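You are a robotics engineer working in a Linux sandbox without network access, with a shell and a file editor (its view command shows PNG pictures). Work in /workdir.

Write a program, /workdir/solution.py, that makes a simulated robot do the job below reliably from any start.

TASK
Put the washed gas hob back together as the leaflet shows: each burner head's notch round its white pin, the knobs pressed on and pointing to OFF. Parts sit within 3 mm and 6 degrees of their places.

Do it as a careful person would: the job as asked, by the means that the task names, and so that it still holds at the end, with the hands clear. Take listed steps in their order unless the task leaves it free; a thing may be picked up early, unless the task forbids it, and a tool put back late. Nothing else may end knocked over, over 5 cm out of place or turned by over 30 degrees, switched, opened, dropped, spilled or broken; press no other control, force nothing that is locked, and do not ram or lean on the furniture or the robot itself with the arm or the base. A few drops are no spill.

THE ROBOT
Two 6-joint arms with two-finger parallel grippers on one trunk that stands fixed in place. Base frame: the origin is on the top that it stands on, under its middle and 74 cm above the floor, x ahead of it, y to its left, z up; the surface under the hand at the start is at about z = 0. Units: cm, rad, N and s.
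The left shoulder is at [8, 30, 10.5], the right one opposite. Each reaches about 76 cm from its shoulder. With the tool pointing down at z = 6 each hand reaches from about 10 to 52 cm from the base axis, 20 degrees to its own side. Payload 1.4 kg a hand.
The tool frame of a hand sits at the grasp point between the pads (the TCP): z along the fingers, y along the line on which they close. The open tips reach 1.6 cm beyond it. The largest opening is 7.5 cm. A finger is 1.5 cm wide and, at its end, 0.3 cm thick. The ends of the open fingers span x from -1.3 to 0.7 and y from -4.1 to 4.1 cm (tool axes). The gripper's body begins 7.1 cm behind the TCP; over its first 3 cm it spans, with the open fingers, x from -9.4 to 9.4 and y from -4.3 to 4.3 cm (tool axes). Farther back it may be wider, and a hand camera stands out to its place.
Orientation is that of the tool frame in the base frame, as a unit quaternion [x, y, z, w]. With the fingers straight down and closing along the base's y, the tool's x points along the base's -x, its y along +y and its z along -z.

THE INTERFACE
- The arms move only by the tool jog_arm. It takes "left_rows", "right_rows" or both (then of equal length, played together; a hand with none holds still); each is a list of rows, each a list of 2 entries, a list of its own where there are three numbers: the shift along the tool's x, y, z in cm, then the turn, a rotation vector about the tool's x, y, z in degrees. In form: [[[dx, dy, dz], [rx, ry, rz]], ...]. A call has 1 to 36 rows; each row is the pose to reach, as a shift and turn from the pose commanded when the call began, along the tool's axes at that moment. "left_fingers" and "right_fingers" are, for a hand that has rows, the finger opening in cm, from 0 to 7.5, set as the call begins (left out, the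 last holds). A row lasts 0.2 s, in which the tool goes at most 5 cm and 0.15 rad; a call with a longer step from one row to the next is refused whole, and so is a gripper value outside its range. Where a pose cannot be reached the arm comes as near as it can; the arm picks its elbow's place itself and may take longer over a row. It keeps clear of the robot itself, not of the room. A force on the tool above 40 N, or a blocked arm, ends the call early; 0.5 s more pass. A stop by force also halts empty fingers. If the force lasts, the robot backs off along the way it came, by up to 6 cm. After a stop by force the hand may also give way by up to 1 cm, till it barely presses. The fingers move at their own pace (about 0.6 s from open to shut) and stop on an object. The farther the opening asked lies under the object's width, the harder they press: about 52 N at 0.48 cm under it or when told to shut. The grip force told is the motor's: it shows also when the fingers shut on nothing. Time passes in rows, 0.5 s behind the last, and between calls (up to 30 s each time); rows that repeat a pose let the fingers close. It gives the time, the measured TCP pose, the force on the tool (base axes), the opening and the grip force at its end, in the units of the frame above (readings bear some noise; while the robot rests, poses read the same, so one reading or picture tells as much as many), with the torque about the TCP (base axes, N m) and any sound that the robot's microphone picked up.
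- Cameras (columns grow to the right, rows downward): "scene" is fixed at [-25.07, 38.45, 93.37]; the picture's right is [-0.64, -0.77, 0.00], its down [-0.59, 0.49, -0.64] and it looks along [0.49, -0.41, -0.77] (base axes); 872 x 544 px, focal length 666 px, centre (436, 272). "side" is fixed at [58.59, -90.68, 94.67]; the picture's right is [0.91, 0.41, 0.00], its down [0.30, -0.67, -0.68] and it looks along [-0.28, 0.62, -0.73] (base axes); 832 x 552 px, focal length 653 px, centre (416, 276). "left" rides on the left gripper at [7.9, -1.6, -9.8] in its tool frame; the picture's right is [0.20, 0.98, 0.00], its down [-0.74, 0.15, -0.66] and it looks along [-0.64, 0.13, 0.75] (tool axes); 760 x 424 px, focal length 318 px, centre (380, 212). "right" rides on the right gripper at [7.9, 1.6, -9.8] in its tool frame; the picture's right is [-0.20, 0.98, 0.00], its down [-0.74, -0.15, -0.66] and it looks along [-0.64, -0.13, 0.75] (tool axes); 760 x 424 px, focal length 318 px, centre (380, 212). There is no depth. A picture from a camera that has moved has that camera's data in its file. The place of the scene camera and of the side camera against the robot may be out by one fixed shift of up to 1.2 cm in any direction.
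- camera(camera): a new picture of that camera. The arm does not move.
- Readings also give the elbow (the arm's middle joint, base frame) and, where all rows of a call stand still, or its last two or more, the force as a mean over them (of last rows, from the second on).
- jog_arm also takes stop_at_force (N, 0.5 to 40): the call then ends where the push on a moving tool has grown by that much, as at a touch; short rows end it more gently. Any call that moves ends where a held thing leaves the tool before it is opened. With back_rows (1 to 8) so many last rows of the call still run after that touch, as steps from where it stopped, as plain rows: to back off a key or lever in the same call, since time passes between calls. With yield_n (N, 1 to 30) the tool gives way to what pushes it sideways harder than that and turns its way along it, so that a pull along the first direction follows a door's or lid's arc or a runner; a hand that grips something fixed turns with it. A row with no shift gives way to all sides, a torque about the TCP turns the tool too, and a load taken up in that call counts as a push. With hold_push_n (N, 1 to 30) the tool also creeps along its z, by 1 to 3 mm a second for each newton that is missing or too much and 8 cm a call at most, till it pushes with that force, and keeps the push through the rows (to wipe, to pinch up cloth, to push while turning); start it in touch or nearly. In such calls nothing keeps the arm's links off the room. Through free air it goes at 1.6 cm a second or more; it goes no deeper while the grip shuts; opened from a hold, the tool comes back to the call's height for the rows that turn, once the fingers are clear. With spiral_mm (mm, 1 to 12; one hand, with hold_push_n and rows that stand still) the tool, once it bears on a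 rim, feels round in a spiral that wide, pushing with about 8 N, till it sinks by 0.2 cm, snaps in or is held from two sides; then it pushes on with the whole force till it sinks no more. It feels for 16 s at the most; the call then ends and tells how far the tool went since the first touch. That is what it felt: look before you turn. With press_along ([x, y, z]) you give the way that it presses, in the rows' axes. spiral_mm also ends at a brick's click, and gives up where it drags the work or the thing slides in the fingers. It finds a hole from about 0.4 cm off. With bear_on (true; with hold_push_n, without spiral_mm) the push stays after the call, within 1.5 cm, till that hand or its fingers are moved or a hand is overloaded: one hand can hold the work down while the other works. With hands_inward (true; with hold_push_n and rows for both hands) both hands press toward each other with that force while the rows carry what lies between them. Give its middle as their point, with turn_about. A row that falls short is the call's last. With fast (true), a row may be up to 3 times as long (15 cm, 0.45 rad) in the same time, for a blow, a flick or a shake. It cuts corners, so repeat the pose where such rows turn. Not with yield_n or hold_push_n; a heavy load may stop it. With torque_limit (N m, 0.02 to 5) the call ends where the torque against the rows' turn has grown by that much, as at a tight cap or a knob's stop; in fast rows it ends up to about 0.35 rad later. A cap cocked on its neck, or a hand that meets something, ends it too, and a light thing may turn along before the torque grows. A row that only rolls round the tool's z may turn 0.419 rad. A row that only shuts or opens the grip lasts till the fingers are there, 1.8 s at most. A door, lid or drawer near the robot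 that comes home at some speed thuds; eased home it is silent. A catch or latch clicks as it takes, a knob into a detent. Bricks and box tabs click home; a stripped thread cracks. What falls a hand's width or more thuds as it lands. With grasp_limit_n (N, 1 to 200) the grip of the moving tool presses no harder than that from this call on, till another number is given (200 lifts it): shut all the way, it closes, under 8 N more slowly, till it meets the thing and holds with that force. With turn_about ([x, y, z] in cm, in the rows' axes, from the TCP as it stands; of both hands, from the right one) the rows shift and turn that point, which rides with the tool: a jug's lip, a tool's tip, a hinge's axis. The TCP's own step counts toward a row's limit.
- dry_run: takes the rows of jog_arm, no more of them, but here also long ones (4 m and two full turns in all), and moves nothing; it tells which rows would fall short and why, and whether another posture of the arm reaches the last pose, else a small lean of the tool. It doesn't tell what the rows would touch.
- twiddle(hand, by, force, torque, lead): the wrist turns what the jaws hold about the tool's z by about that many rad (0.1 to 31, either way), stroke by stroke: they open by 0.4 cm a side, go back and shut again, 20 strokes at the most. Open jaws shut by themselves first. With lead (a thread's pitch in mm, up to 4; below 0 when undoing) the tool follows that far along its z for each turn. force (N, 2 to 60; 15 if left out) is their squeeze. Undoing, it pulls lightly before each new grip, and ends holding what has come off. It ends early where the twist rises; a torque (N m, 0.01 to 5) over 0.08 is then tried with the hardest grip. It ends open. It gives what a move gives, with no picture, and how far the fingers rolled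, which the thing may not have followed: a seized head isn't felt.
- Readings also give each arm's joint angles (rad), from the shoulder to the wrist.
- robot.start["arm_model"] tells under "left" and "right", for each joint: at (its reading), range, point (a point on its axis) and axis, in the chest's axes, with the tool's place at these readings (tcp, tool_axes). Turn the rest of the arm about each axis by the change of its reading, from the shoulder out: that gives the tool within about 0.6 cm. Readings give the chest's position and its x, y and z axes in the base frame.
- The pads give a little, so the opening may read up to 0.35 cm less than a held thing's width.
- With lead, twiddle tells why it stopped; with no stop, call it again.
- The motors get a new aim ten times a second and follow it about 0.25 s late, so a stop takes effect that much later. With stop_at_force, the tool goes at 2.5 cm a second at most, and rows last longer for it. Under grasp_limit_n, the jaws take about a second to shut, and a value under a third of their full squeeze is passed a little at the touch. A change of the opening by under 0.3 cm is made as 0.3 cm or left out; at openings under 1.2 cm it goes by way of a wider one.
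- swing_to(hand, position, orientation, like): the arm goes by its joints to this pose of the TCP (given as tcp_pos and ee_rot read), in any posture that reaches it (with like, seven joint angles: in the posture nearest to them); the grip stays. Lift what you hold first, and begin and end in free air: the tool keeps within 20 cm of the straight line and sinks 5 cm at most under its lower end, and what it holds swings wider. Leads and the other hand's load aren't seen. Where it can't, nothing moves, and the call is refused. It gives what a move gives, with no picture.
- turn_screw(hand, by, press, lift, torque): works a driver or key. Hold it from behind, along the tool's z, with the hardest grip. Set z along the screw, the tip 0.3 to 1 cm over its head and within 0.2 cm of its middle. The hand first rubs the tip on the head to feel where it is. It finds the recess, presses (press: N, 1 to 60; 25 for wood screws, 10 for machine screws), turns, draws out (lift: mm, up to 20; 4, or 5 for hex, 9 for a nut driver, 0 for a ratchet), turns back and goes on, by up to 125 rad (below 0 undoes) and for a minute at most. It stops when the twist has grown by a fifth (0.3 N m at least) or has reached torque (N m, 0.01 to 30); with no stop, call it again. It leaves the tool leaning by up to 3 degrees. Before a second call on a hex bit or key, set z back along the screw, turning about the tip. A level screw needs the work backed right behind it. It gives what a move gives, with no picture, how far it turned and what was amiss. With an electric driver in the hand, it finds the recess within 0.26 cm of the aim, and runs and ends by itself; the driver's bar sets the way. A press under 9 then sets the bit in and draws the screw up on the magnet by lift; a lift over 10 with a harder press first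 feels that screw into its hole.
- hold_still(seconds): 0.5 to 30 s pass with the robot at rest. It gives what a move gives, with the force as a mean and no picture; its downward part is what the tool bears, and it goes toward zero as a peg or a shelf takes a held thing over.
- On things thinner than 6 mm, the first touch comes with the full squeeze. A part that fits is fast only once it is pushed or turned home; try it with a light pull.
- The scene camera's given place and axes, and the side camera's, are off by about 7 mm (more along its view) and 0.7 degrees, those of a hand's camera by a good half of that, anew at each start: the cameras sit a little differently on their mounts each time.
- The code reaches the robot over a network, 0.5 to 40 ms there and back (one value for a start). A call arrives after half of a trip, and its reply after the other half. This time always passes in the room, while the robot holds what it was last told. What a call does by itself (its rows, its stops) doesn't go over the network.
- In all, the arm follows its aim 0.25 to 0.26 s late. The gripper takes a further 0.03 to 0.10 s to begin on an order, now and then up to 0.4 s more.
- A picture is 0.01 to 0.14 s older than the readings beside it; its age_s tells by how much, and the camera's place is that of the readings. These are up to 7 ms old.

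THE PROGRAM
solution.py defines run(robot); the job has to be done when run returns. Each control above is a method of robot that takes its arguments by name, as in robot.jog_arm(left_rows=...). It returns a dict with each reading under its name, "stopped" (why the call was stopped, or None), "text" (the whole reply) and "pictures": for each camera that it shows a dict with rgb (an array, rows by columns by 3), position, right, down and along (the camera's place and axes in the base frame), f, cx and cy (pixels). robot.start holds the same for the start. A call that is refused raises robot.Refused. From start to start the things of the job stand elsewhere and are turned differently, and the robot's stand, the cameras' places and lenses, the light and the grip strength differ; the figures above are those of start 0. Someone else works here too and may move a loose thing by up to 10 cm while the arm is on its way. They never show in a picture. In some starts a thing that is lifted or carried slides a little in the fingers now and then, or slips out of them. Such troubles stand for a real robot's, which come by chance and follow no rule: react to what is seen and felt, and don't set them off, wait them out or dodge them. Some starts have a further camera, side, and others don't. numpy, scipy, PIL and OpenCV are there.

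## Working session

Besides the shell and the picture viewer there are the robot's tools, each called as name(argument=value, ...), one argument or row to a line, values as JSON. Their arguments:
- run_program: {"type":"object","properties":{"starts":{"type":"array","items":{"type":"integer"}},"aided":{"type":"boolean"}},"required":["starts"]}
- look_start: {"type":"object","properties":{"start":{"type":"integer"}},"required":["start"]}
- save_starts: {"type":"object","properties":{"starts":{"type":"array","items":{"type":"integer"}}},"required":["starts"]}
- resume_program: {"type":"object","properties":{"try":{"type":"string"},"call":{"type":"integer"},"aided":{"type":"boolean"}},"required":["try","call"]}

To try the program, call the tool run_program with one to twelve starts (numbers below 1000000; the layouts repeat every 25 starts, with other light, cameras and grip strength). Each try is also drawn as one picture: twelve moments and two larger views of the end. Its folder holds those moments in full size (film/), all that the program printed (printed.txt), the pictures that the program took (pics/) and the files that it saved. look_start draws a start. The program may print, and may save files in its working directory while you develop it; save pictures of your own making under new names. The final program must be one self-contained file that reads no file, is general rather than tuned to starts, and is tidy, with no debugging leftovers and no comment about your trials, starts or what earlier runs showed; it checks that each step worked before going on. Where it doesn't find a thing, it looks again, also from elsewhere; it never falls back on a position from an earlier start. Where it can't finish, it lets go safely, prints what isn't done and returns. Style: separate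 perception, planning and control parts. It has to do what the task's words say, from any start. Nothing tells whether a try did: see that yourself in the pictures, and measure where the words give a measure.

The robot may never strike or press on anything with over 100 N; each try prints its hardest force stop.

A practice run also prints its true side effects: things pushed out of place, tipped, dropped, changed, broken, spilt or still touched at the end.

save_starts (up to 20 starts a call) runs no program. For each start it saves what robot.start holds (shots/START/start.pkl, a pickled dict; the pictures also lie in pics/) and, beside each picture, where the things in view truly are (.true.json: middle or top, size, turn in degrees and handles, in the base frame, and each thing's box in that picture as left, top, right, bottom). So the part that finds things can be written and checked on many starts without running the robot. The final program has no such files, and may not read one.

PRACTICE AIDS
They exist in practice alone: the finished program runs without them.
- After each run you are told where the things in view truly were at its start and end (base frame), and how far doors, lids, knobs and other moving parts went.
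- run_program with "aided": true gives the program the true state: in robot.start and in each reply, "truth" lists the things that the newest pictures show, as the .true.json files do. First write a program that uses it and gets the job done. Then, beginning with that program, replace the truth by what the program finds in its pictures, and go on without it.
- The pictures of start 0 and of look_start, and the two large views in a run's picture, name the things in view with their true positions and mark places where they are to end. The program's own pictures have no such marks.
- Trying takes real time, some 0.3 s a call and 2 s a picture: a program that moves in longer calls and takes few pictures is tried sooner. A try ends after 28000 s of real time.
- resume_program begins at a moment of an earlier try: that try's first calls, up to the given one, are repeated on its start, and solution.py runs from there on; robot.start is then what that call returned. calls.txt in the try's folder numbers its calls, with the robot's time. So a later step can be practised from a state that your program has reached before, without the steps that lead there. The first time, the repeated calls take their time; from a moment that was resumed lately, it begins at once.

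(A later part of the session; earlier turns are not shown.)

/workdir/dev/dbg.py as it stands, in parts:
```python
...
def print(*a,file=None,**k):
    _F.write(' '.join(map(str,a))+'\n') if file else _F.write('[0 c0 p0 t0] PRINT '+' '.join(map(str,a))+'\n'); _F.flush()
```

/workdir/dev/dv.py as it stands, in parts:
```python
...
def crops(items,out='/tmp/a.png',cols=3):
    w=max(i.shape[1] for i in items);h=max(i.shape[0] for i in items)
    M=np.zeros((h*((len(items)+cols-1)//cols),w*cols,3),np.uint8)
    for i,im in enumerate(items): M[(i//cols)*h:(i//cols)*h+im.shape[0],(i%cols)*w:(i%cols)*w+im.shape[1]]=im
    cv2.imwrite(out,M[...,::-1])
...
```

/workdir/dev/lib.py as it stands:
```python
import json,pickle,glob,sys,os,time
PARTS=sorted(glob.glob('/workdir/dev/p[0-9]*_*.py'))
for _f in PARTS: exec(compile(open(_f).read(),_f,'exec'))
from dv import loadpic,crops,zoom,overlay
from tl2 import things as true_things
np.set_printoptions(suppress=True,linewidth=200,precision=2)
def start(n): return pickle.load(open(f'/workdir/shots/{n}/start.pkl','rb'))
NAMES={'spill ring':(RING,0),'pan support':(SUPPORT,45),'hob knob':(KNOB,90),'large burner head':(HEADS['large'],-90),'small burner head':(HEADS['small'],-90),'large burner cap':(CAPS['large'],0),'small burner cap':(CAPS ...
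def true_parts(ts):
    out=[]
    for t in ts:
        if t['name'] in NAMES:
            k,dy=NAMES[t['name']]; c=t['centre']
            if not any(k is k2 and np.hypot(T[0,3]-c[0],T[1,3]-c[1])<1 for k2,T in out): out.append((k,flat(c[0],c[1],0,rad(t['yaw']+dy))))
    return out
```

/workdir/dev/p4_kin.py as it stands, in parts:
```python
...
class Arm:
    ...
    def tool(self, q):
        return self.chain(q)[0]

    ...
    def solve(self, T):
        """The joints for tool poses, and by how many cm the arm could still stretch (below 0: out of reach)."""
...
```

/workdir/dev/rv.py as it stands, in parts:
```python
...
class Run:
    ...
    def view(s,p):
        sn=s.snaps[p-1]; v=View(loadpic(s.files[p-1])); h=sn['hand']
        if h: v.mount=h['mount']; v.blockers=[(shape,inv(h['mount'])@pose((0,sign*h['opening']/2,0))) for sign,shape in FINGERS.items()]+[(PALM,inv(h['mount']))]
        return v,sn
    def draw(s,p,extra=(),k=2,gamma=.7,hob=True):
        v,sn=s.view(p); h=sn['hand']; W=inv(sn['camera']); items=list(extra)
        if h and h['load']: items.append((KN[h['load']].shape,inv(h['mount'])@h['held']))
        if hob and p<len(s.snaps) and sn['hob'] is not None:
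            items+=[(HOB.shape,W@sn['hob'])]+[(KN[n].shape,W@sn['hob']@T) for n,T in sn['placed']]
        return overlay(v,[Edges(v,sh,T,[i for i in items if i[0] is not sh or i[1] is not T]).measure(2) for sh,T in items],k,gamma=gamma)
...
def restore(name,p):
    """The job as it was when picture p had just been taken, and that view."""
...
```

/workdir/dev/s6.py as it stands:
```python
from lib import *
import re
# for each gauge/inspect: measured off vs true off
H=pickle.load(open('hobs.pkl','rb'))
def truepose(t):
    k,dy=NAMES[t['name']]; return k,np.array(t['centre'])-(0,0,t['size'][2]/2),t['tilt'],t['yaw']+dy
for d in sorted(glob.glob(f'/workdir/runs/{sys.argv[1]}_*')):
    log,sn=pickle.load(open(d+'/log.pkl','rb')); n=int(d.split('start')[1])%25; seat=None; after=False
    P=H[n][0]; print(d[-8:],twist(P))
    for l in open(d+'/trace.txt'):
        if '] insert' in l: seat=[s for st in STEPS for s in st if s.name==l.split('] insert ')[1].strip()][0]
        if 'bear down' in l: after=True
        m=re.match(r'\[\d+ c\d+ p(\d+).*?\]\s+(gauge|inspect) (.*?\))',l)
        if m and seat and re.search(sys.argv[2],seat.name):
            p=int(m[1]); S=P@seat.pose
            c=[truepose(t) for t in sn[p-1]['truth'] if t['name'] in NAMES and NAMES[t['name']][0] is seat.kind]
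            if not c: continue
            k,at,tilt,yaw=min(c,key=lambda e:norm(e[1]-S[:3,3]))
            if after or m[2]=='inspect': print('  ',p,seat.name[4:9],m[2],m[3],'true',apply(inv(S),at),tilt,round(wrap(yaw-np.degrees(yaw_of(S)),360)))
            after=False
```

View /tmp/a.png

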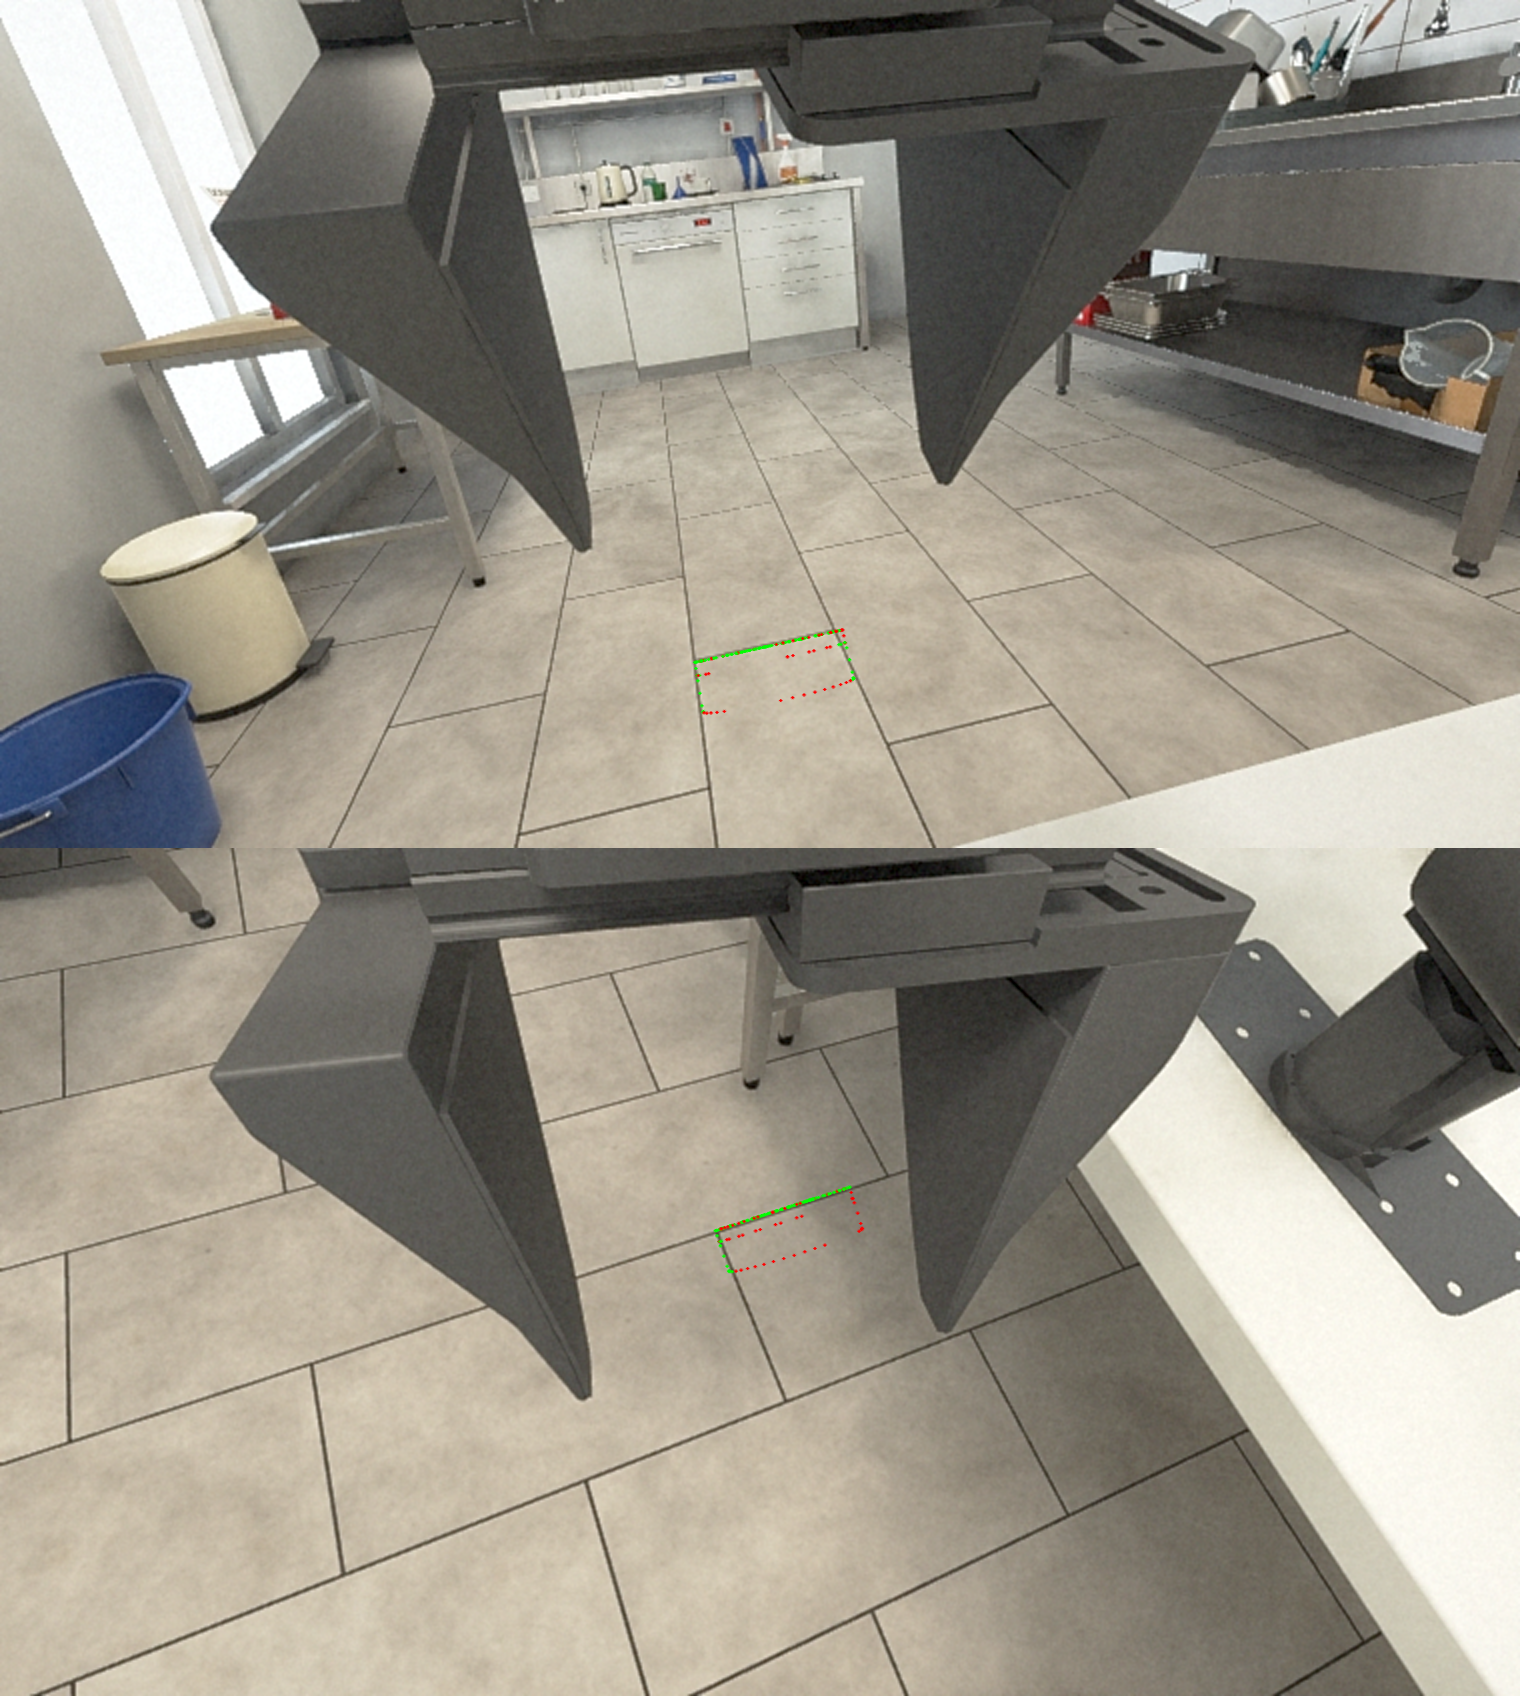

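```bash
cd /workdir/dev; grep -E " p(8[6-9]|9[0-7]) " ../runs/020_start16/trace.txt | cut -c1-170; echo; grep -E " p(7[4-9]|8[0-9]) " ../runs/020_start17/trace.txt | grep -v "hob sc"| cut -c1-150; echo;  grep -E " p(6[6-9]|7[0-9]|8[0-6]) " ../runs/020_start18/trace.txt | grep -v "hob sc\|measure" | cut -c1-150
```

```text
[628 c292 p86 t494]   watch pan support sc 0.83 n 143 sur 1.1 dbt 0.22 (78.55 -30.67 0.17 | -0.2 -0.4 30.0) in tool (5.32 1.90 10.56 | -
[633 c295 p87 t500]   watch pan support sc 0.70 n 195 sur 1.0 dbt 0.18 (78.46 -30.55 0.11 | -0.1 -0.1 30.1) in tool (2.38 2.19 8.09 | -2
[638 c298 p88 t505]   watch pan support sc 0.68 n 201 sur 1.2 dbt 0.16 (78.46 -30.49 0.13 | -0.1 -0.1 30.2) in tool (2.21 2.17 7.88 | -2
[642 c301 p89 t509]   watch pan support sc 0.69 n 194 sur 0.5 dbt 0.16 (78.47 -30.56 0.13 | -0.1 -0.0 30.1) in tool (2.24 2.08 7.88 | -2
[651 c306 p90 t516]     measure sc 0.28 n 187 sur 2.0 dbt 0.15 (0.04 0.13 0.11 | 3.0 -0.7 2.7)
[654 c306 p90 t516]     measure sc 0.31 n 188 sur 1.6 dbt 0.40 (0.28 0.48 0.08 | 2.5 0.0 1.4)
[658 c306 p90 t516]     measure sc 0.24 n 154 sur 2.5 dbt 0.50 (-0.02 0.92 0.06 | 3.0 -10.0 16.5)
[658 c306 p90 t516] MISHAP in pick the pan support isn't seen in the fingers
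[658 c306 p90 t516] RECOVER right pan support w 0.78 at [ 72.76 -32.9    8.09]
[666 c307 p90 t522] put down 109 [[ 29. -51.]]
[673 c310 p91 t527]     measure sc 0.29 n 197 sur 2.1 dbt 0.15 (0.01 0.22 0.10 | 3.1 -0.7 0.7)
[676 c310 p91 t527]     measure sc 0.31 n 184 sur 1.2 dbt 0.40 (0.30 0.22 0.08 | 3.0 -0.1 0.8)
[681 c310 p91 t527]     measure sc 0.23 n 177 sur 1.1 dbt 0.50 (-0.36 0.31 0.07 | -5.8 1.8 4.0)
[681 c310 p91 t527] MISHAP in put_down the pan support isn't seen in the fingers
[681 c310 p91 t527] RECOVER right pan support w 0.78 at [ 38.67 -51.13   9.54]
[684 c310 p91 t527] put down 109 [[ 29. -51.]]
[695 c313 p92 t533]     measure sc 0.29 n 195 sur 1.9 dbt 0.15 (0.16 0.18 0.04 | 2.3 0.3 0.7)
[697 c313 p92 t533]     measure sc 0.29 n 195 sur 1.1 dbt 0.40 (0.25 0.19 0.06 | 2.9 0.0 0.4)
[698 c313 p92 t533]     measure sc 0.20 n 181 sur 1.2 dbt 0.50 (-0.36 0.42 0.06 | -5.8 2.0 2.7)
[698 c313 p92 t533] MISHAP in put_down the pan support isn't seen in the fingers
[698 c313 p92 t533] LET GO
[709 c318 p92 t546] === serve the large burner's pan support rss 278 cpu 123
[710 c318 p92 t546] engage right [ 0.44  0.32 -0.24 -2.58 -1.89  4.92] [-0.98  0.29 -0.19  0.   -0.01]
[712 c321 p93 t548]     hob None
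[713 c321 p93 t548] comb right psu(-8,22)0.66 kkn(35,-35)0.82 kkn(15,-15)0.78 psu(43,-55)0.89
[713 c321 p93 t548] engage right [ 0.44  0.32 -0.24 -2.58 -1.89  4.92] [-0.98  0.29 -0.19  0.   -0.01]
[716 c324 p94 t550]   watch pan support sc 0.92 n 137 sur 1.0 dbt 3.04 (42.73 -55.21 0.04 | -0.4 0.0 47.4) in tool (4.68 -0.46 8.48 | -
[716 c324 p94 t550] pick right cost 1.2 lean 25 at [ 3.36 -0.    6.33] open 2.8
[716 c324 p94 t550] engage right [ 0.44  0.34 -0.23 -2.58 -1.89  4.92] [-0.98  0.29 -0.19  0.   -0.01]
[719 c327 p95 t553]   watch pan support sc 0.92 n 171 sur 1.7 dbt 0.20 (42.88 -54.99 0.07 | -0.4 0.1 47.8) in tool (1.47 0.13 10.35 | -
[724 c330 p96 t559]   watch pan support sc 0.88 n 185 sur 0.7 dbt 0.17 (42.82 -55.06 0.06 | -0.2 0.1 47.7) in tool (-0.54 0.02 7.28 | -
[728 c333 p97 t563]   watch pan support sc 0.87 n 185 sur 0.8 dbt 0.16 (42.87 -55.06 0.09 | -0.2 0.1 47.7) in tool (-0.67 0.07 7.11 | -

[619 c242 p74 t447]     measure sc 0.51 n 122 sur 1.4 dbt 0.15 (-0.18 -0.07 -0.00 | -0.2 0.6 1.5)
[623 c242 p74 t447]     measure sc 0.50 n 123 sur 0.6 dbt 0.40 (-0.18 -0.08 -0.00 | -0.3 0.6 1.5)
[625 c242 p74 t447]     measure sc 0.50 n 123 sur 0.4 dbt 0.50 (-0.18 -0.08 -0.01 | -0.3 0.6 1.5)
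[625 c242 p74 t447]   gauge (-0.18 -0.24 -0.03 | -0.3 0.5 1.8) lag [ 0.06 -0.01 -0.02] w 0.78
[637 c244 p75 t453]     measure sc 0.49 n 155 sur 0.7 dbt 0.15 (0.07 0.01 0.06 | 0.4 -0.5 0.1)
[642 c244 p75 t453]     measure sc 0.49 n 154 sur 0.3 dbt 0.40 (0.08 0.01 0.06 | 0.4 -0.4 0.1)
[645 c244 p75 t453]     measure sc 0.49 n 154 sur 0.2 dbt 0.50 (0.07 0.01 0.06 | 0.4 -0.4 0.1)
[645 c244 p75 t453]   gauge (-0.11 -0.18 1.90 | 0.7 -0.4 1.6) lag [ 0.11  0.06 -0.35] w 0.78
[665 c247 p76 t464]     measure sc 0.50 n 175 sur 1.3 dbt 0.15 (-0.10 -0.02 0.04 | -1.2 2.5 -0.3)
[668 c247 p76 t464]     measure sc 0.49 n 161 sur 0.5 dbt 0.40 (0.01 0.04 -0.02 | 0.1 -0.4 -1.9)
[669 c247 p76 t464]     measure sc 0.44 n 155 sur 0.2 dbt 0.50 (-0.01 0.00 -0.09 | 0.0 1.2 0.3)
[669 c247 p76 t464]   gauge (-0.11 0.02 2.35 | -1.0 2.1 -0.6) lag [ 0.03 -0.01 -0.07] w 0.78
[693 c250 p77 t475]     measure sc 0.49 n 154 sur 2.1 dbt 0.15 (-0.08 -0.13 -0.12 | 0.7 -1.7 3.5)
[697 c250 p77 t475]     measure sc 0.46 n 159 sur 0.6 dbt 0.40 (0.02 0.00 -0.10 | 0.7 -2.0 0.8)
[700 c250 p77 t475]     measure sc 0.45 n 151 sur 0.3 dbt 0.50 (0.01 -0.00 -0.11 | 0.6 -2.0 -0.3)
[700 c250 p77 t475]   gauge (-0.07 -0.07 2.16 | 1.1 -1.8 3.8) lag [-0.03 -0.13 -0.09] w 0.78
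[717 c253 p78 t487]     measure sc 0.48 n 167 sur 1.5 dbt 0.15 (0.13 0.12 0.03 | 0.3 -0.2 -2.4)
[718 c253 p78 t487]     measure sc 0.48 n 170 sur 0.9 dbt 0.40 (0.17 0.14 0.03 | 0.3 -0.3 -2.9)
[719 c253 p78 t487]     measure sc 0.48 n 173 sur 0.6 dbt 0.50 (0.18 0.17 0.04 | 0.2 -0.4 -3.5)
[719 c253 p78 t487]   gauge (-0.10 -0.03 2.69 | -0.1 -0.3 -2.7) lag [0.23 0.04 0.24] w 0.78
[738 c256 p79 t498]     measure sc 0.52 n 154 sur 1.0 dbt 0.15 (0.04 0.06 0.00 | -0.2 -0.2 -2.1)
[741 c256 p79 t498]     measure sc 0.48 n 160 sur 0.2 dbt 0.40 (-0.01 -0.02 -0.02 | 0.1 -0.1 0.9)
[741 c256 p79 t498]     measure sc 0.46 n 172 sur 0.4 dbt 0.50 (0.21 0.06 -0.03 | 0.1 0.7 -0.0)
[741 c256 p79 t498]   gauge (-0.07 -0.05 2.56 | -0.2 -0.4 -2.3) lag [ 0.16 -0.07  0.15] w 0.78
[749 c258 p79 t509]   bear down 5
[767 c263 p80 t521]     measure sc 0.54 n 135 sur 1.2 dbt 0.15 (-0.09 -0.05 0.08 | -1.1 1.8 -0.3)
[768 c263 p80 t521]     measure sc 0.54 n 136 sur 0.6 dbt 0.40 (-0.10 -0.05 0.08 | -1.1 1.8 -0.3)
[769 c263 p80 t521]     measure sc 0.55 n 135 sur 0.3 dbt 0.50 (-0.10 -0.05 0.08 | -1.1 1.8 -0.3)
[769 c263 p80 t521]   gauge (-0.36 -0.13 0.04 | -1.2 2.1 -0.3) lag [ 0.15 -0.11  0.01] w 0.78
[785 c265 p81 t526]     measure sc 0.46 n 148 sur 1.2 dbt 0.15 (0.07 0.07 -0.00 | 1.2 -2.2 -0.6)
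[787 c265 p81 t526]     measure sc 0.46 n 149 sur 0.3 dbt 0.40 (0.02 0.01 -0.07 | 0.2 -0.8 -0.3)
[788 c265 p81 t526]     measure sc 0.46 n 154 sur 0.6 dbt 0.50 (0.26 0.08 -0.10 | 2.0 -1.0 2.3)
[788 c265 p81 t526]   gauge (-0.27 -0.06 1.79 | 0.6 -0.4 -1.1) lag [ 0.15 -0.01 -0.41] w 0.78
[809 c268 p82 t537]     measure sc 0.53 n 155 sur 1.0 dbt 0.15 (0.03 -0.02 -0.03 | -0.0 0.5 2.2)
[810 c268 p82 t537]     measure sc 0.54 n 155 sur 0.6 dbt 0.40 (0.03 -0.03 -0.03 | -0.0 0.5 2.2)
[811 c268 p82 t537]     measure sc 0.53 n 155 sur 0.2 dbt 0.50 (0.02 -0.03 -0.04 | 0.0 0.5 2.2)
[811 c268 p82 t537]   gauge (-0.13 0.05 2.37 | 0.3 0.4 2.0) lag [ 0.13 -0.12  0.04] w 0.78
[834 c271 p83 t548]     measure sc 0.52 n 152 sur 0.4 dbt 0.15 (0.00 0.00 -0.01 | -0.1 0.0 -0.9)
[836 c271 p83 t548]     measure sc 0.51 n 152 sur 0.3 dbt 0.40 (-0.00 0.02 -0.01 | 0.0 0.0 -1.2)
[837 c271 p83 t548]     measure sc 0.51 n 152 sur 0.1 dbt 0.50 (-0.01 0.01 -0.02 | -0.0 0.0 -1.3)
[837 c271 p83 t548]   gauge (-0.19 -0.02 2.52 | -0.2 0.2 -1.1) lag [ 0.13 -0.04  0.1 ] w 0.78
[837 c271 p83 t548]   bear down 5
[866 c276 p84 t567]     measure sc 0.52 n 142 sur 1.7 dbt 0.15 (0.18 -0.06 0.06 | -1.0 1.7 1.6)
[867 c276 p84 t567]     measure sc 0.51 n 124 sur 0.5 dbt 0.40 (-0.09 -0.02 0.01 | -0.2 0.5 -1.6)
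[868 c276 p84 t567]     measure sc 0.48 n 120 sur 0.2 dbt 0.50 (-0.10 -0.04 0.00 | -0.2 0.5 1.0)
[868 c276 p84 t567]   gauge (-0.06 -0.13 0.09 | -1.0 1.6 1.7) lag [ 0.09 -0.11  0.02] w 0.78
[886 c281 p85 t580]     measure sc 0.38 n 115 sur 4.0 dbt 0.08 (-0.04 0.05 0.10 | 3.3 -1.7 2.4)
[889 c281 p85 t580]     measure sc 0.52 n 136 sur 1.5 dbt 0.40 (-0.13 0.14 0.06 | 4.1 -7.1 -1.3)
[889 c281 p85 t580]   inspect (-0.13 0.14 0.06 | 4.1 -7.1 -1.3)
[902 c284 p86 t588]     measure sc 0.19 n 88 sur 1.8 dbt 0.08 (-0.06 0.06 0.03 | -0.2 -1.2 1.2)
[905 c284 p86 t588]     measure sc 0.30 n 78 sur 2.9 dbt 0.40 (-0.06 -0.56 -0.08 | 9.8 0.1 12.0)
[905 c284 p86 t588]   inspect False
[905 c284 p86 t588] MISHAP in confirm the small burner's pan support doesn't sit right
[905 c284 p86 t588] RECOVER left None w 7.45 at [42.07 29.34 13.99]
[908 c285 p86 t595] === serve the large burner's pan support rss 270 cpu 206
[908 c285 p86 t595] engage left [-0.41  0.97  0.06 -0.27  0.74 -0.87] [ 0.15 -0.08 -0.36 -0.01 -0.02]
[917 c288 p87 t596] comb left she(38,111)0.59 kkn(19,43)0.76 kkn(23,35)0.74 psu(57,2)0.79
[917 c288 p87 t596] MISHAP in watch the pan support isn't where it was
[917 c288 p87 t596] RECOVER left None w 7.45 at [42.15 29.38 14.19]
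[917 c288 p87 t596] === serve the large burner's pan support rss 270 cpu 214
[917 c288 p87 t596] engage left [-0.4   0.97  0.09 -0.3   0.74 -0.87] [ 0.15 -0.08 -0.35 -0.01 -0.02]
[937 c291 p88 t606] comb left she(38,111)0.59 kkn(19,43)0.76 kkn(23,35)0.74 psu(57,2)0.84
[937 c291 p88 t606] engage left [-0.39  0.98  0.13 -0.35  0.73 -0.86] [ 0.15 -0.08 -0.33 -0.01 -0.02]
[951 c294 p89 t620] comb left she(38,111)0.59 kkn(19,43)0.76 kkn(23,35)0.74 psu(57,2)0.84
[951 c294 p89 t620] engage left [-0.38  0.96  0.14 -0.36  0.73 -0.84] [ 0.16 -0.09 -0.33 -0.01 -0.02]

[487 c219 p66 t377]   watch pan support sc 0.83 n 187 sur 1.0 dbt 0.17 (54.45 -9.19 0.26 | -0.2 -0.1 42.8) in tool (-1.02 -0.03 8.19 | 
[491 c222 p67 t380]   held vs plan (0.05 0.01 0.19 | 0.0 0.3 -0.1) width 0.78
[491 c222 p67 t380] insert the large burner's pan support
[499 c225 p68 t386]   gauge (0.01 0.51 6.29 | -0.3 -0.0 -1.4) lag [ 0.37 -0.08  0.13] w 0.78
[508 c228 p69 t394]   gauge (-0.26 0.08 2.60 | 0.1 0.4 0.0) lag [0.25 0.11 0.12] w 0.78
[513 c231 p70 t398]   gauge (-0.14 0.01 2.55 | 0.3 -0.0 0.1) lag [0.12 0.03 0.15] w 0.78
[513 c231 p70 t398]   bear down 5
[527 c235 p71 t410]   gauge (-0.31 0.06 0.05 | -0.1 1.4 -0.2) lag [0.04 0.1  0.04] w 0.78
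[535 c237 p72 t414]   gauge (-0.16 0.02 1.92 | -0.3 0.1 -0.0) lag [ 0.09  0.06 -0.3 ] w 0.78
[535 c237 p72 t414]   bear down 5
[553 c241 p73 t427]   gauge (-0.32 -0.05 0.06 | -0.1 1.0 -0.0) lag [-0.    0.12  0.06] w 0.78
[559 c243 p74 t431]   gauge (-0.17 -0.12 1.80 | -0.3 -0.2 0.1) lag [ 0.05  0.09 -0.43] w 0.78
[567 c246 p75 t436]   gauge (0.04 -0.15 2.45 | -0.0 -0.1 0.2) lag [-0.   -0.05 -0.01] w 0.78
[567 c246 p75 t436]   bear down 5
[587 c250 p76 t450]   gauge (-0.24 0.14 0.05 | -0.2 1.1 -0.3) lag [-0.01  0.04  0.08] w 0.78
[596 c252 p77 t454]   gauge (-0.17 0.06 1.98 | -0.2 -0.0 -0.3) lag [ 0.1   0.14 -0.24] w 0.78
[604 c255 p78 t459]   gauge (-0.11 -0.06 2.38 | -0.1 -0.1 0.1) lag [ 0.07  0.12 -0.04] w 0.78
[604 c255 p78 t459]   bear down 5
[621 c259 p79 t473]   gauge (-0.18 -0.08 0.07 | -0.1 1.1 -0.1) lag [-0.1   0.05  0.08] w 0.78
[631 c264 p80 t481]   inspect (-0.16 -0.06 0.03 | -0.4 0.1 0.0)
[631 c264 p80 t481] CONFIRMED the large burner's pan support (-0.13 -0.05 0.00 | 0.0 0.0 0.0)
[631 c264 p80 t481] === serve the small burner's pan support rss 241 cpu 104
[631 c264 p80 t481] engage left [ 0.12  0.85  0.79  2.14  1.17 -1.53] [ 0.84 -0.14 -0.44 -0.   -0.02]
[635 c267 p81 t486]   watch pan support sc 0.87 n 192 sur 1.8 dbt 3.06 (44.14 87.35 0.28 | 0.4 0.0 47.4) in tool (1.56 0.35 12.09 | 1
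[635 c267 p81 t486] pick left cost 4.8 lean 60 at [ 4.09 -0.    6.11] open 2.8
[635 c267 p81 t486] engage left [ 0.12  0.89  0.78  2.14  1.18 -1.54] [ 0.83 -0.17 -0.44 -0.   -0.02]
[639 c270 p82 t488]   watch pan support sc 0.86 n 117 sur 2.0 dbt 0.21 (44.04 87.40 0.25 | 0.7 -0.3 47.4) in tool (7.10 0.29 8.99 | 0.
[645 c273 p83 t496]   watch pan support sc 0.81 n 190 sur 1.8 dbt 0.17 (44.21 87.23 0.26 | 0.4 0.1 47.2) in tool (3.54 -0.28 6.54 | 0
[648 c276 p84 t500]   watch pan support sc 0.82 n 190 sur 1.2 dbt 0.16 (44.15 87.27 0.27 | 0.4 0.2 47.4) in tool (3.22 0.12 6.56 | -0
[652 c278 p84 t503] RECOVER left pan support w 0.78 at [40.9  83.22  7.  ]
[657 c280 p84 t506] put down 73 [[23.  3.]]
[673 c284 p85 t518]   bear down 1
[687 c291 p85 t536] === serve the small burner's pan support rss 241 cpu 109
[688 c291 p85 t536] engage left [ 0.12  0.93  0.75  2.17  1.19 -1.55] [ 0.83 -0.19 -0.44 -0.   -0.02]
[692 c294 p86 t538]   watch pan support sc 0.88 n 176 sur 0.9 dbt 3.04 (34.90 -12.36 0.12 | -0.4 0.1 119.1) in tool (1.30 -0.26 9.77 | 1
[693 c294 p86 t538] pick left cost 1.5 lean 25 at [ 3.36 -0.    6.33] open 2.8
[693 c294 p86 t538] engage left [ 0.12  0.95  0.75  2.17  1.18 -1.55] [ 0.82 -0.18 -0.43 -0.   -0.03]
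```

```bash
cd /workdir/dev; ./py s6.py 020 support
```

```text
_start12 [ 38.27 -21.04   5.     0.    -0.     0.  ]
   77 small gauge (0.21 -0.24 5.97 | -0.4 -0.9 -0.0) true [ 0.34 -0.    5.8 ] 1 180
   80 small gauge (0.00 0.09 -0.00 | 0.2 0.6 0.4) true [0.05 0.   0.  ] 0 -179
   81 small inspect (0.08 0.07 0.05 | 0.2 0.2 0.5) true [0.05 0.   0.  ] 0 -179
   90 large gauge (0.01 0.02 0.08 | -0.0 0.6 0.0) true [ 0.06 -0.16 -0.02] 0 -90
   91 large inspect (0.05 0.00 0.10 | -0.0 -0.2 0.0) true [ 0.13 -0.09 -0.02] 0 -90
_start13 [ 38.31 -21.08   5.01   0.    -0.     0.  ]
   91 large gauge (-0.01 0.21 6.67 | 0.3 0.9 -0.8) true [-0.12 -0.05  6.56] 1 179
   95 large gauge (0.05 -0.09 0.06 | 0.1 0.7 0.4) true [ 0.14 -0.04 -0.04] 0 -179
   96 large inspect (0.01 -0.08 0.04 | 0.1 -0.2 0.3) true [ 0.21  0.03 -0.04] 0 -179
   105 small gauge (-0.04 0.04 0.04 | 0.2 0.4 0.4) true [ 0.04 -0.08 -0.01] 0 1
   106 small inspect (-0.02 0.03 0.08 | 0.1 0.1 0.7) true [ 0.04 -0.08 -0.01] 0 1
_start16 [34.84 -8.96  5.    0.   -0.    0.79]
   100 small gauge (0.78 0.23 6.19 | -0.1 -1.2 -0.1) true [-0.17  0.6   6.1 ] 2 -90
   103 small gauge (-0.07 -0.01 0.05 | 0.2 0.4 0.0) true [ 0.11 -0.19  0.  ] 0 -90
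   104 small inspect (-0.07 0.00 0.09 | 0.1 0.2 -0.0) true [ 0.11 -0.19  0.  ] 0 -90
   112 large gauge (-0.08 0.00 0.06 | 0.3 0.2 0.2) true [-0.08 -0.07 -0.02] 0 90
   113 large inspect (-0.16 0.03 -0.03 | -0.0 0.1 0.1) true [-0.08 -0.07 -0.02] 0 90
_start17 [38.36 38.91  5.    0.   -0.    0.01]
   72 small gauge (-0.31 -0.60 6.76 | -1.0 -0.4 2.2) true [ 0.63 -0.39  6.79] 1 30
   74 small gauge (-0.18 -0.24 -0.03 | -0.3 0.5 1.8) true [ 0.19 -0.09 -0.01] 0 29
   80 small gauge (-0.36 -0.13 0.04 | -1.2 2.1 -0.3) true [ 0.12 -0.16 -0.01] 0 28
   84 small gauge (-0.06 -0.13 0.09 | -1.0 1.6 1.7) true [ 0.12 -0.3  -0.01] 0 28
   85 small inspect (-0.13 0.14 0.06 | 4.1 -7.1 -1.3) true [ 0.19 -0.23 -0.01] 0 28
   99 large gauge (-0.14 0.03 0.07 | -0.3 0.0 0.0) true [ 0.27 -0.03 -0.02] 0 90
   100 large inspect (-0.18 0.02 0.09 | -0.3 -0.0 -0.4) true [ 0.41 -0.03 -0.02] 0 90
   112 small gauge (0.00 -0.03 6.28 | -0.3 -0.7 -0.1) true [-0.    0.11  6.3 ] 1 90
   114 small gauge (-0.03 -0.03 -0.01 | 0.2 0.4 0.4) true [ 0.05  0.19 -0.  ] 0 91
   115 small inspect (-0.09 -0.02 -0.04 | 0.2 0.1 0.6) true [ 0.05  0.05 -0.  ] 0 91
_start18 [38.28 38.92  5.   -0.   -0.   -0.  ]
   68 large gauge (0.01 0.51 6.29 | -0.3 -0.0 -1.4) true [ 0.22 -0.53  6.3 ] 1 89
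   71 large gauge (-0.31 0.06 0.05 | -0.1 1.4 -0.2) true [ 0.43 -0.03  0.  ] 0 90
   73 large gauge (-0.32 -0.05 0.06 | -0.1 1.0 -0.0) true [0.5  0.04 0.  ] 0 90
   76 large gauge (-0.24 0.14 0.05 | -0.2 1.1 -0.3) true [ 0.43 -0.17  0.  ] 0 90
   79 large gauge (-0.18 -0.08 0.07 | -0.1 1.1 -0.1) true [0.36 0.04 0.  ] 0 90
   80 large inspect (-0.16 -0.06 0.03 | -0.4 0.1 0.0) true [0.36 0.04 0.  ] 0 90
   90 small gauge (-0.23 -0.46 6.05 | -0.2 -0.4 0.2) true [ 0.52 -0.26  6.09] 1 90
   93 small gauge (-0.11 0.01 0.05 | 0.2 0.2 0.2) true [ 0.16 -0.18 -0.01] 0 91
   94 small inspect (-0.11 0.04 0.09 | 0.3 0.1 0.0) true [ 0.16 -0.18 -0.01] 0 91
_start19 [ 38.28 -26.02   5.    -0.    -0.    -0.  ]
_start20 [ 38.27 -21.05   5.     0.    -0.    -0.  ]
   77 large gauge (0.37 -0.27 6.32 | 0.1 -0.7 0.4) true [0.36 0.29 6.28] 1 -90
   80 large gauge (-0.15 -0.09 0.08 | 0.1 1.3 0.4) true [ 0.13 -0.2  -0.02] 0 -90
   81 large inspect (-0.14 -0.06 -0.00 | 0.2 -0.3 -0.1) true [ 0.13 -0.2  -0.02] 0 -90
   90 small gauge (-0.18 -0.17 -0.01 | 0.2 0.3 0.2) true [ 0.42 -0.21 -0.  ] 0 -90
   92 small gauge (-0.16 -0.13 0.04 | 0.2 0.2 0.3) true [ 0.35 -0.28 -0.  ] 0 -89
   93 small inspect (-0.09 -0.11 0.09 | 0.2 0.1 0.2) true [ 0.35 -0.28 -0.  ] 0 -90
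_start22 [33.3  33.91  5.    0.   -0.    0.  ]
   76 large gauge (0.10 0.10 6.17 | -0.2 -0.8 -0.4) true [ 0.16 -0.03  6.09] 1 -1
   79 large gauge (-0.07 0.02 0.07 | -0.5 1.3 -0.5) true [ 0.29 -0.02 -0.01] 0 -1
   80 large inspect (-0.10 0.07 0.03 | -0.4 -0.2 -0.3) true [ 0.29 -0.02 -0.01] 0 -1
   87 small gauge (-0.02 -0.03 0.02 | 0.1 0.1 0.3) true [ 0.14 -0.01 -0.  ] 0 -90
   88 small inspect (-0.05 -0.01 0.03 | 0.2 0.2 0.4) true [ 0.14 -0.01 -0.  ] 0 -89
```

```bash
cd /workdir/dev; grep -E "pick|held vs" ../runs/020_start17/trace.txt | sed -n 13,14p; grep -E " p(6[6-9]|7[0-2]) " ../runs/020_start17/trace.txt | grep -v "hob sc"| cut -c1-130 | head -24;  grep -E "pick" ../runs/020_start16/trace.txt | sed -n 9,10p; cat > /tmp/q.py <<'E'
from rv import *
r=Run('020_start17'); r2=Run('020_start16')
crops([r.draw(71,k=1)[::-1,::-1],r.draw(74,k=1)[::-1,::-1],r2.draw(89,k=1)[::-1,::-1],r2.draw(90,k=1)[::-1,::-1]],cols=2)
E
./py /tmp/q.py
```

```text
[532 c219 p67 t386] pick left cost 22.2 lean 55 at [5.93 0.33 6.17] open 2.8
[554 c231 p71 t406]   held vs plan (0.51 -2.23 -0.00 | 0.7 0.8 -5.2) width 0.78
[517 c216 p66 t378]     measure sc 0.72 n 84 sur 0.6 dbt 0.08 (0.00 -0.01 -0.01 | -0.6 -0.2 -0.0)
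[520 c216 p66 t378]     measure sc 0.72 n 84 sur 0.1 dbt 0.40 (0.01 -0.02 -0.01 | -0.7 -0.3 -0.0)
[520 c216 p66 t378]   inspect (0.00 -0.01 -0.01 | -0.6 -0.2 -0.0)
[520 c216 p66 t378] CONFIRMED the small burner cap (0.00 -0.00 0.00 | -0.0 -0.0 -0.0)
[520 c216 p66 t378] === serve the large burner's pan support rss 270 cpu 98
[520 c216 p66 t378] engage left [-0.35  0.98  0.17 -0.47  0.64 -0.78] [ 0.15 -0.09 -0.3  -0.   -0.02]
[527 c219 p67 t386]   watch pan support sc 0.88 n 140 sur 1.4 dbt 3.05 (41.49 89.99 0.25 | 0.3 -0.1 17.8) in tool (-0.86 -0.06 15.
[532 c219 p67 t386] pick left cost 22.2 lean 55 at [5.93 0.33 6.17] open 2.8
[532 c219 p67 t386] engage left [-0.35  1.02  0.16 -0.46  0.65 -0.79] [ 0.15 -0.11 -0.29 -0.   -0.03]
[535 c222 p68 t392]   watch pan support sc 0.88 n 140 sur 1.6 dbt 0.23 (41.37 90.01 0.28 | 0.2 -0.2 17.7) in tool (5.39 -1.60 10.7
[539 c225 p69 t399]   watch pan support sc 0.76 n 206 sur 1.8 dbt 0.18 (41.51 89.89 0.32 | 0.4 -0.5 17.5) in tool (1.62 -2.29 7.97
[542 c228 p70 t403]   watch pan support sc 0.77 n 201 sur 1.4 dbt 0.17 (41.51 89.87 0.29 | 0.4 -0.4 17.5) in tool (1.83 -2.12 8.02
[550 c231 p71 t406]     measure sc 0.27 n 207 sur 1.5 dbt 0.15 (0.00 -0.20 -0.00 | -0.8 -1.3 -0.9)
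[552 c231 p71 t406]     measure sc 0.41 n 185 sur 5.6 dbt 0.40 (0.41 -2.12 -0.09 | 0.8 0.7 -5.0)
[554 c231 p71 t406]     measure sc 0.19 n 201 sur 2.2 dbt 0.50 (0.84 0.43 -0.07 | -9.2 1.8 10.0)
[554 c231 p71 t406]   held vs plan (0.51 -2.23 -0.00 | 0.7 0.8 -5.2) width 0.78
[554 c231 p71 t406] insert the small burner's pan support
[569 c234 p72 t416]     measure sc 0.53 n 175 sur 1.3 dbt 0.15 (-0.14 0.03 0.05 | -0.7 -0.9 1.9)
[572 c234 p72 t416]     measure sc 0.53 n 173 sur 0.5 dbt 0.40 (-0.14 0.03 0.05 | -0.7 -0.9 0.2)
[575 c234 p72 t416]     measure sc 0.53 n 173 sur 0.3 dbt 0.50 (-0.13 0.03 0.06 | -0.7 -0.9 0.2)
[575 c234 p72 t416]   gauge (-0.31 -0.60 6.76 | -1.0 -0.4 2.2) lag [0.5  0.16 0.49] w 0.78
[624 c289 p85 t491] pick right cost 26.4 lean 60 at [ 6.01 -0.36  6.11] open 2.8
[658 c306 p90 t516] MISHAP in pick the pan support isn't seen in the fingers
```

View /tmp/a.png

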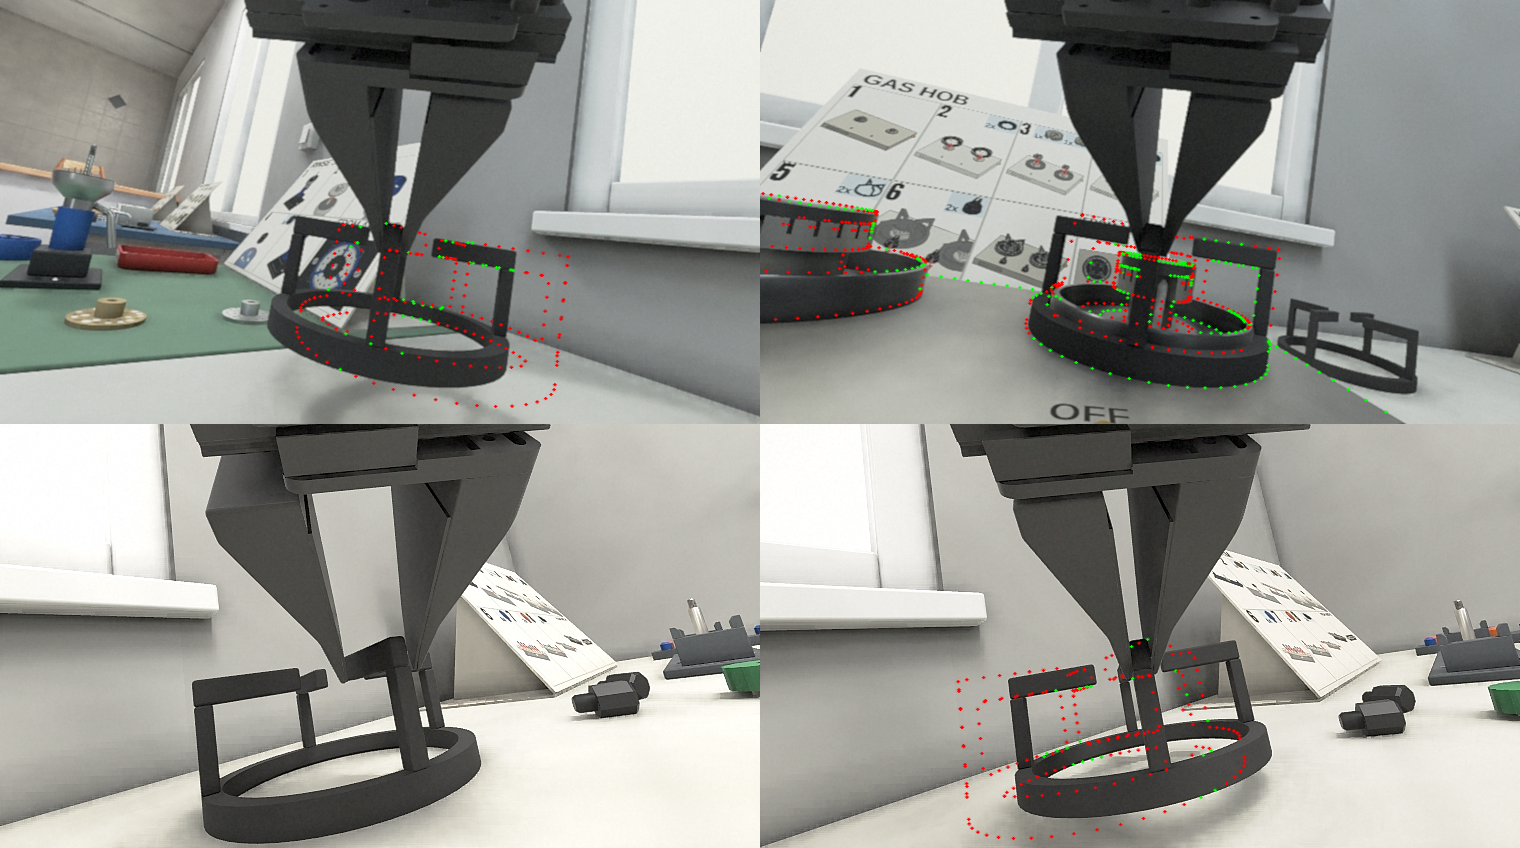

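```bash
cd /workdir/dev; cat > /tmp/q.py <<'E'
from rv import *
r=Run('020_start18')
for i in range(274,281):
    n,k,rep=r.log[i]
    if n in('camera','dry_run'): print(i,n); continue
    print(i,n,np.array(k.get('left_rows',[[0]])).reshape(-1,6)[:7] if n=='jog_arm' and i in (277,) else '', {a:rep.get(a) for a in ('left_tcp_pos','left_contact_force','left_moment','left_joint angles','stopped')})
j,v=restore('020_start18',84); h=j.scene.hands['left']; print(h.nominal.low,h.nominal.high,h.q,h.nominal.solve(h.nominal.tool(h.q))[1])
crops([r.view(p)[0].rgb[::-1,::-1] for p in (81,84)],cols=2)
E
./py /tmp/q.py
```

```text
274 jog_arm  {'left_tcp_pos': [41.52, 84.84, 8.35], 'left_contact_force': [-1.0, -2.0, -0.4], 'left_moment': [0.04, 0.0, -0.03], 'left_joint angles': [-1.033, 0.827, 0.0, 1.189, 0.035, 1.384, -0.159], 'stopped': None}
275 camera
276 jog_arm  {'left_tcp_pos': [41.48, 84.86, 8.36], 'left_contact_force': [-1.5, -4.8, -1.0], 'left_moment': [0.14, -0.07, 0.07], 'left_joint angles': [-1.033, 0.827, 0.0, 1.187, 0.037, 1.386, -0.159], 'stopped': None}
277 jog_arm [[ -3.37   0.38  -0.58  -0.63  -5.01   1.03]
 [ -6.74   0.7   -1.39  -1.26 -10.02   2.08]
 [ -7.49   0.72  -1.87  -1.28  -9.99   2.05]
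 [ -8.38   0.73  -2.45  -1.31  -9.95   2.02]
 [ -9.13   0.75  -2.93  -1.34  -9.92   2.  ]
 [ -9.58   0.75  -3.22  -1.35  -9.9    1.98]] {'left_tcp_pos': [41.04, 84.0, 9.04], 'left_contact_force': [-0.1, 0.1, -1.3], 'left_moment': [-0.03, -0.02, -0.02], 'left_joint angles': [-1.031, 0.826, 0.0, 1.101, 0.206, 1.389, -0.159], 'stopped': 'stopped in row 6 (left hand): the arm was blocked; the commanded pose is now the measured one'}
278 swing_to  {'left_tcp_pos': [41.03, 84.06, 9.21], 'left_contact_force': [2.0, 2.2, -4.6], 'left_moment': [-0.14, 0.08, 0.09], 'left_joint angles': [-1.031, 0.824, 0.0, 1.101, 0.206, 1.388, -0.159], 'stopped': None}
279 jog_arm  {'left_tcp_pos': [41.17, 83.94, 14.93], 'left_contact_force': [-4.0, -6.8, -7.9], 'left_moment': [-0.01, 0.05, -0.03], 'left_joint angles': [-1.03, 0.822, 0.0, 0.876, 0.431, 1.389, -0.157], 'stopped': None}
280 dry_run
[-3.02 -1.54 -1.54 -1.54 -1.54 -2.06] [2.58 2.06 1.48 1.54 1.54 2.06] [ 1.03  0.83 -0.4   0.05 -0.19  0.16] 5.526286740465409
```

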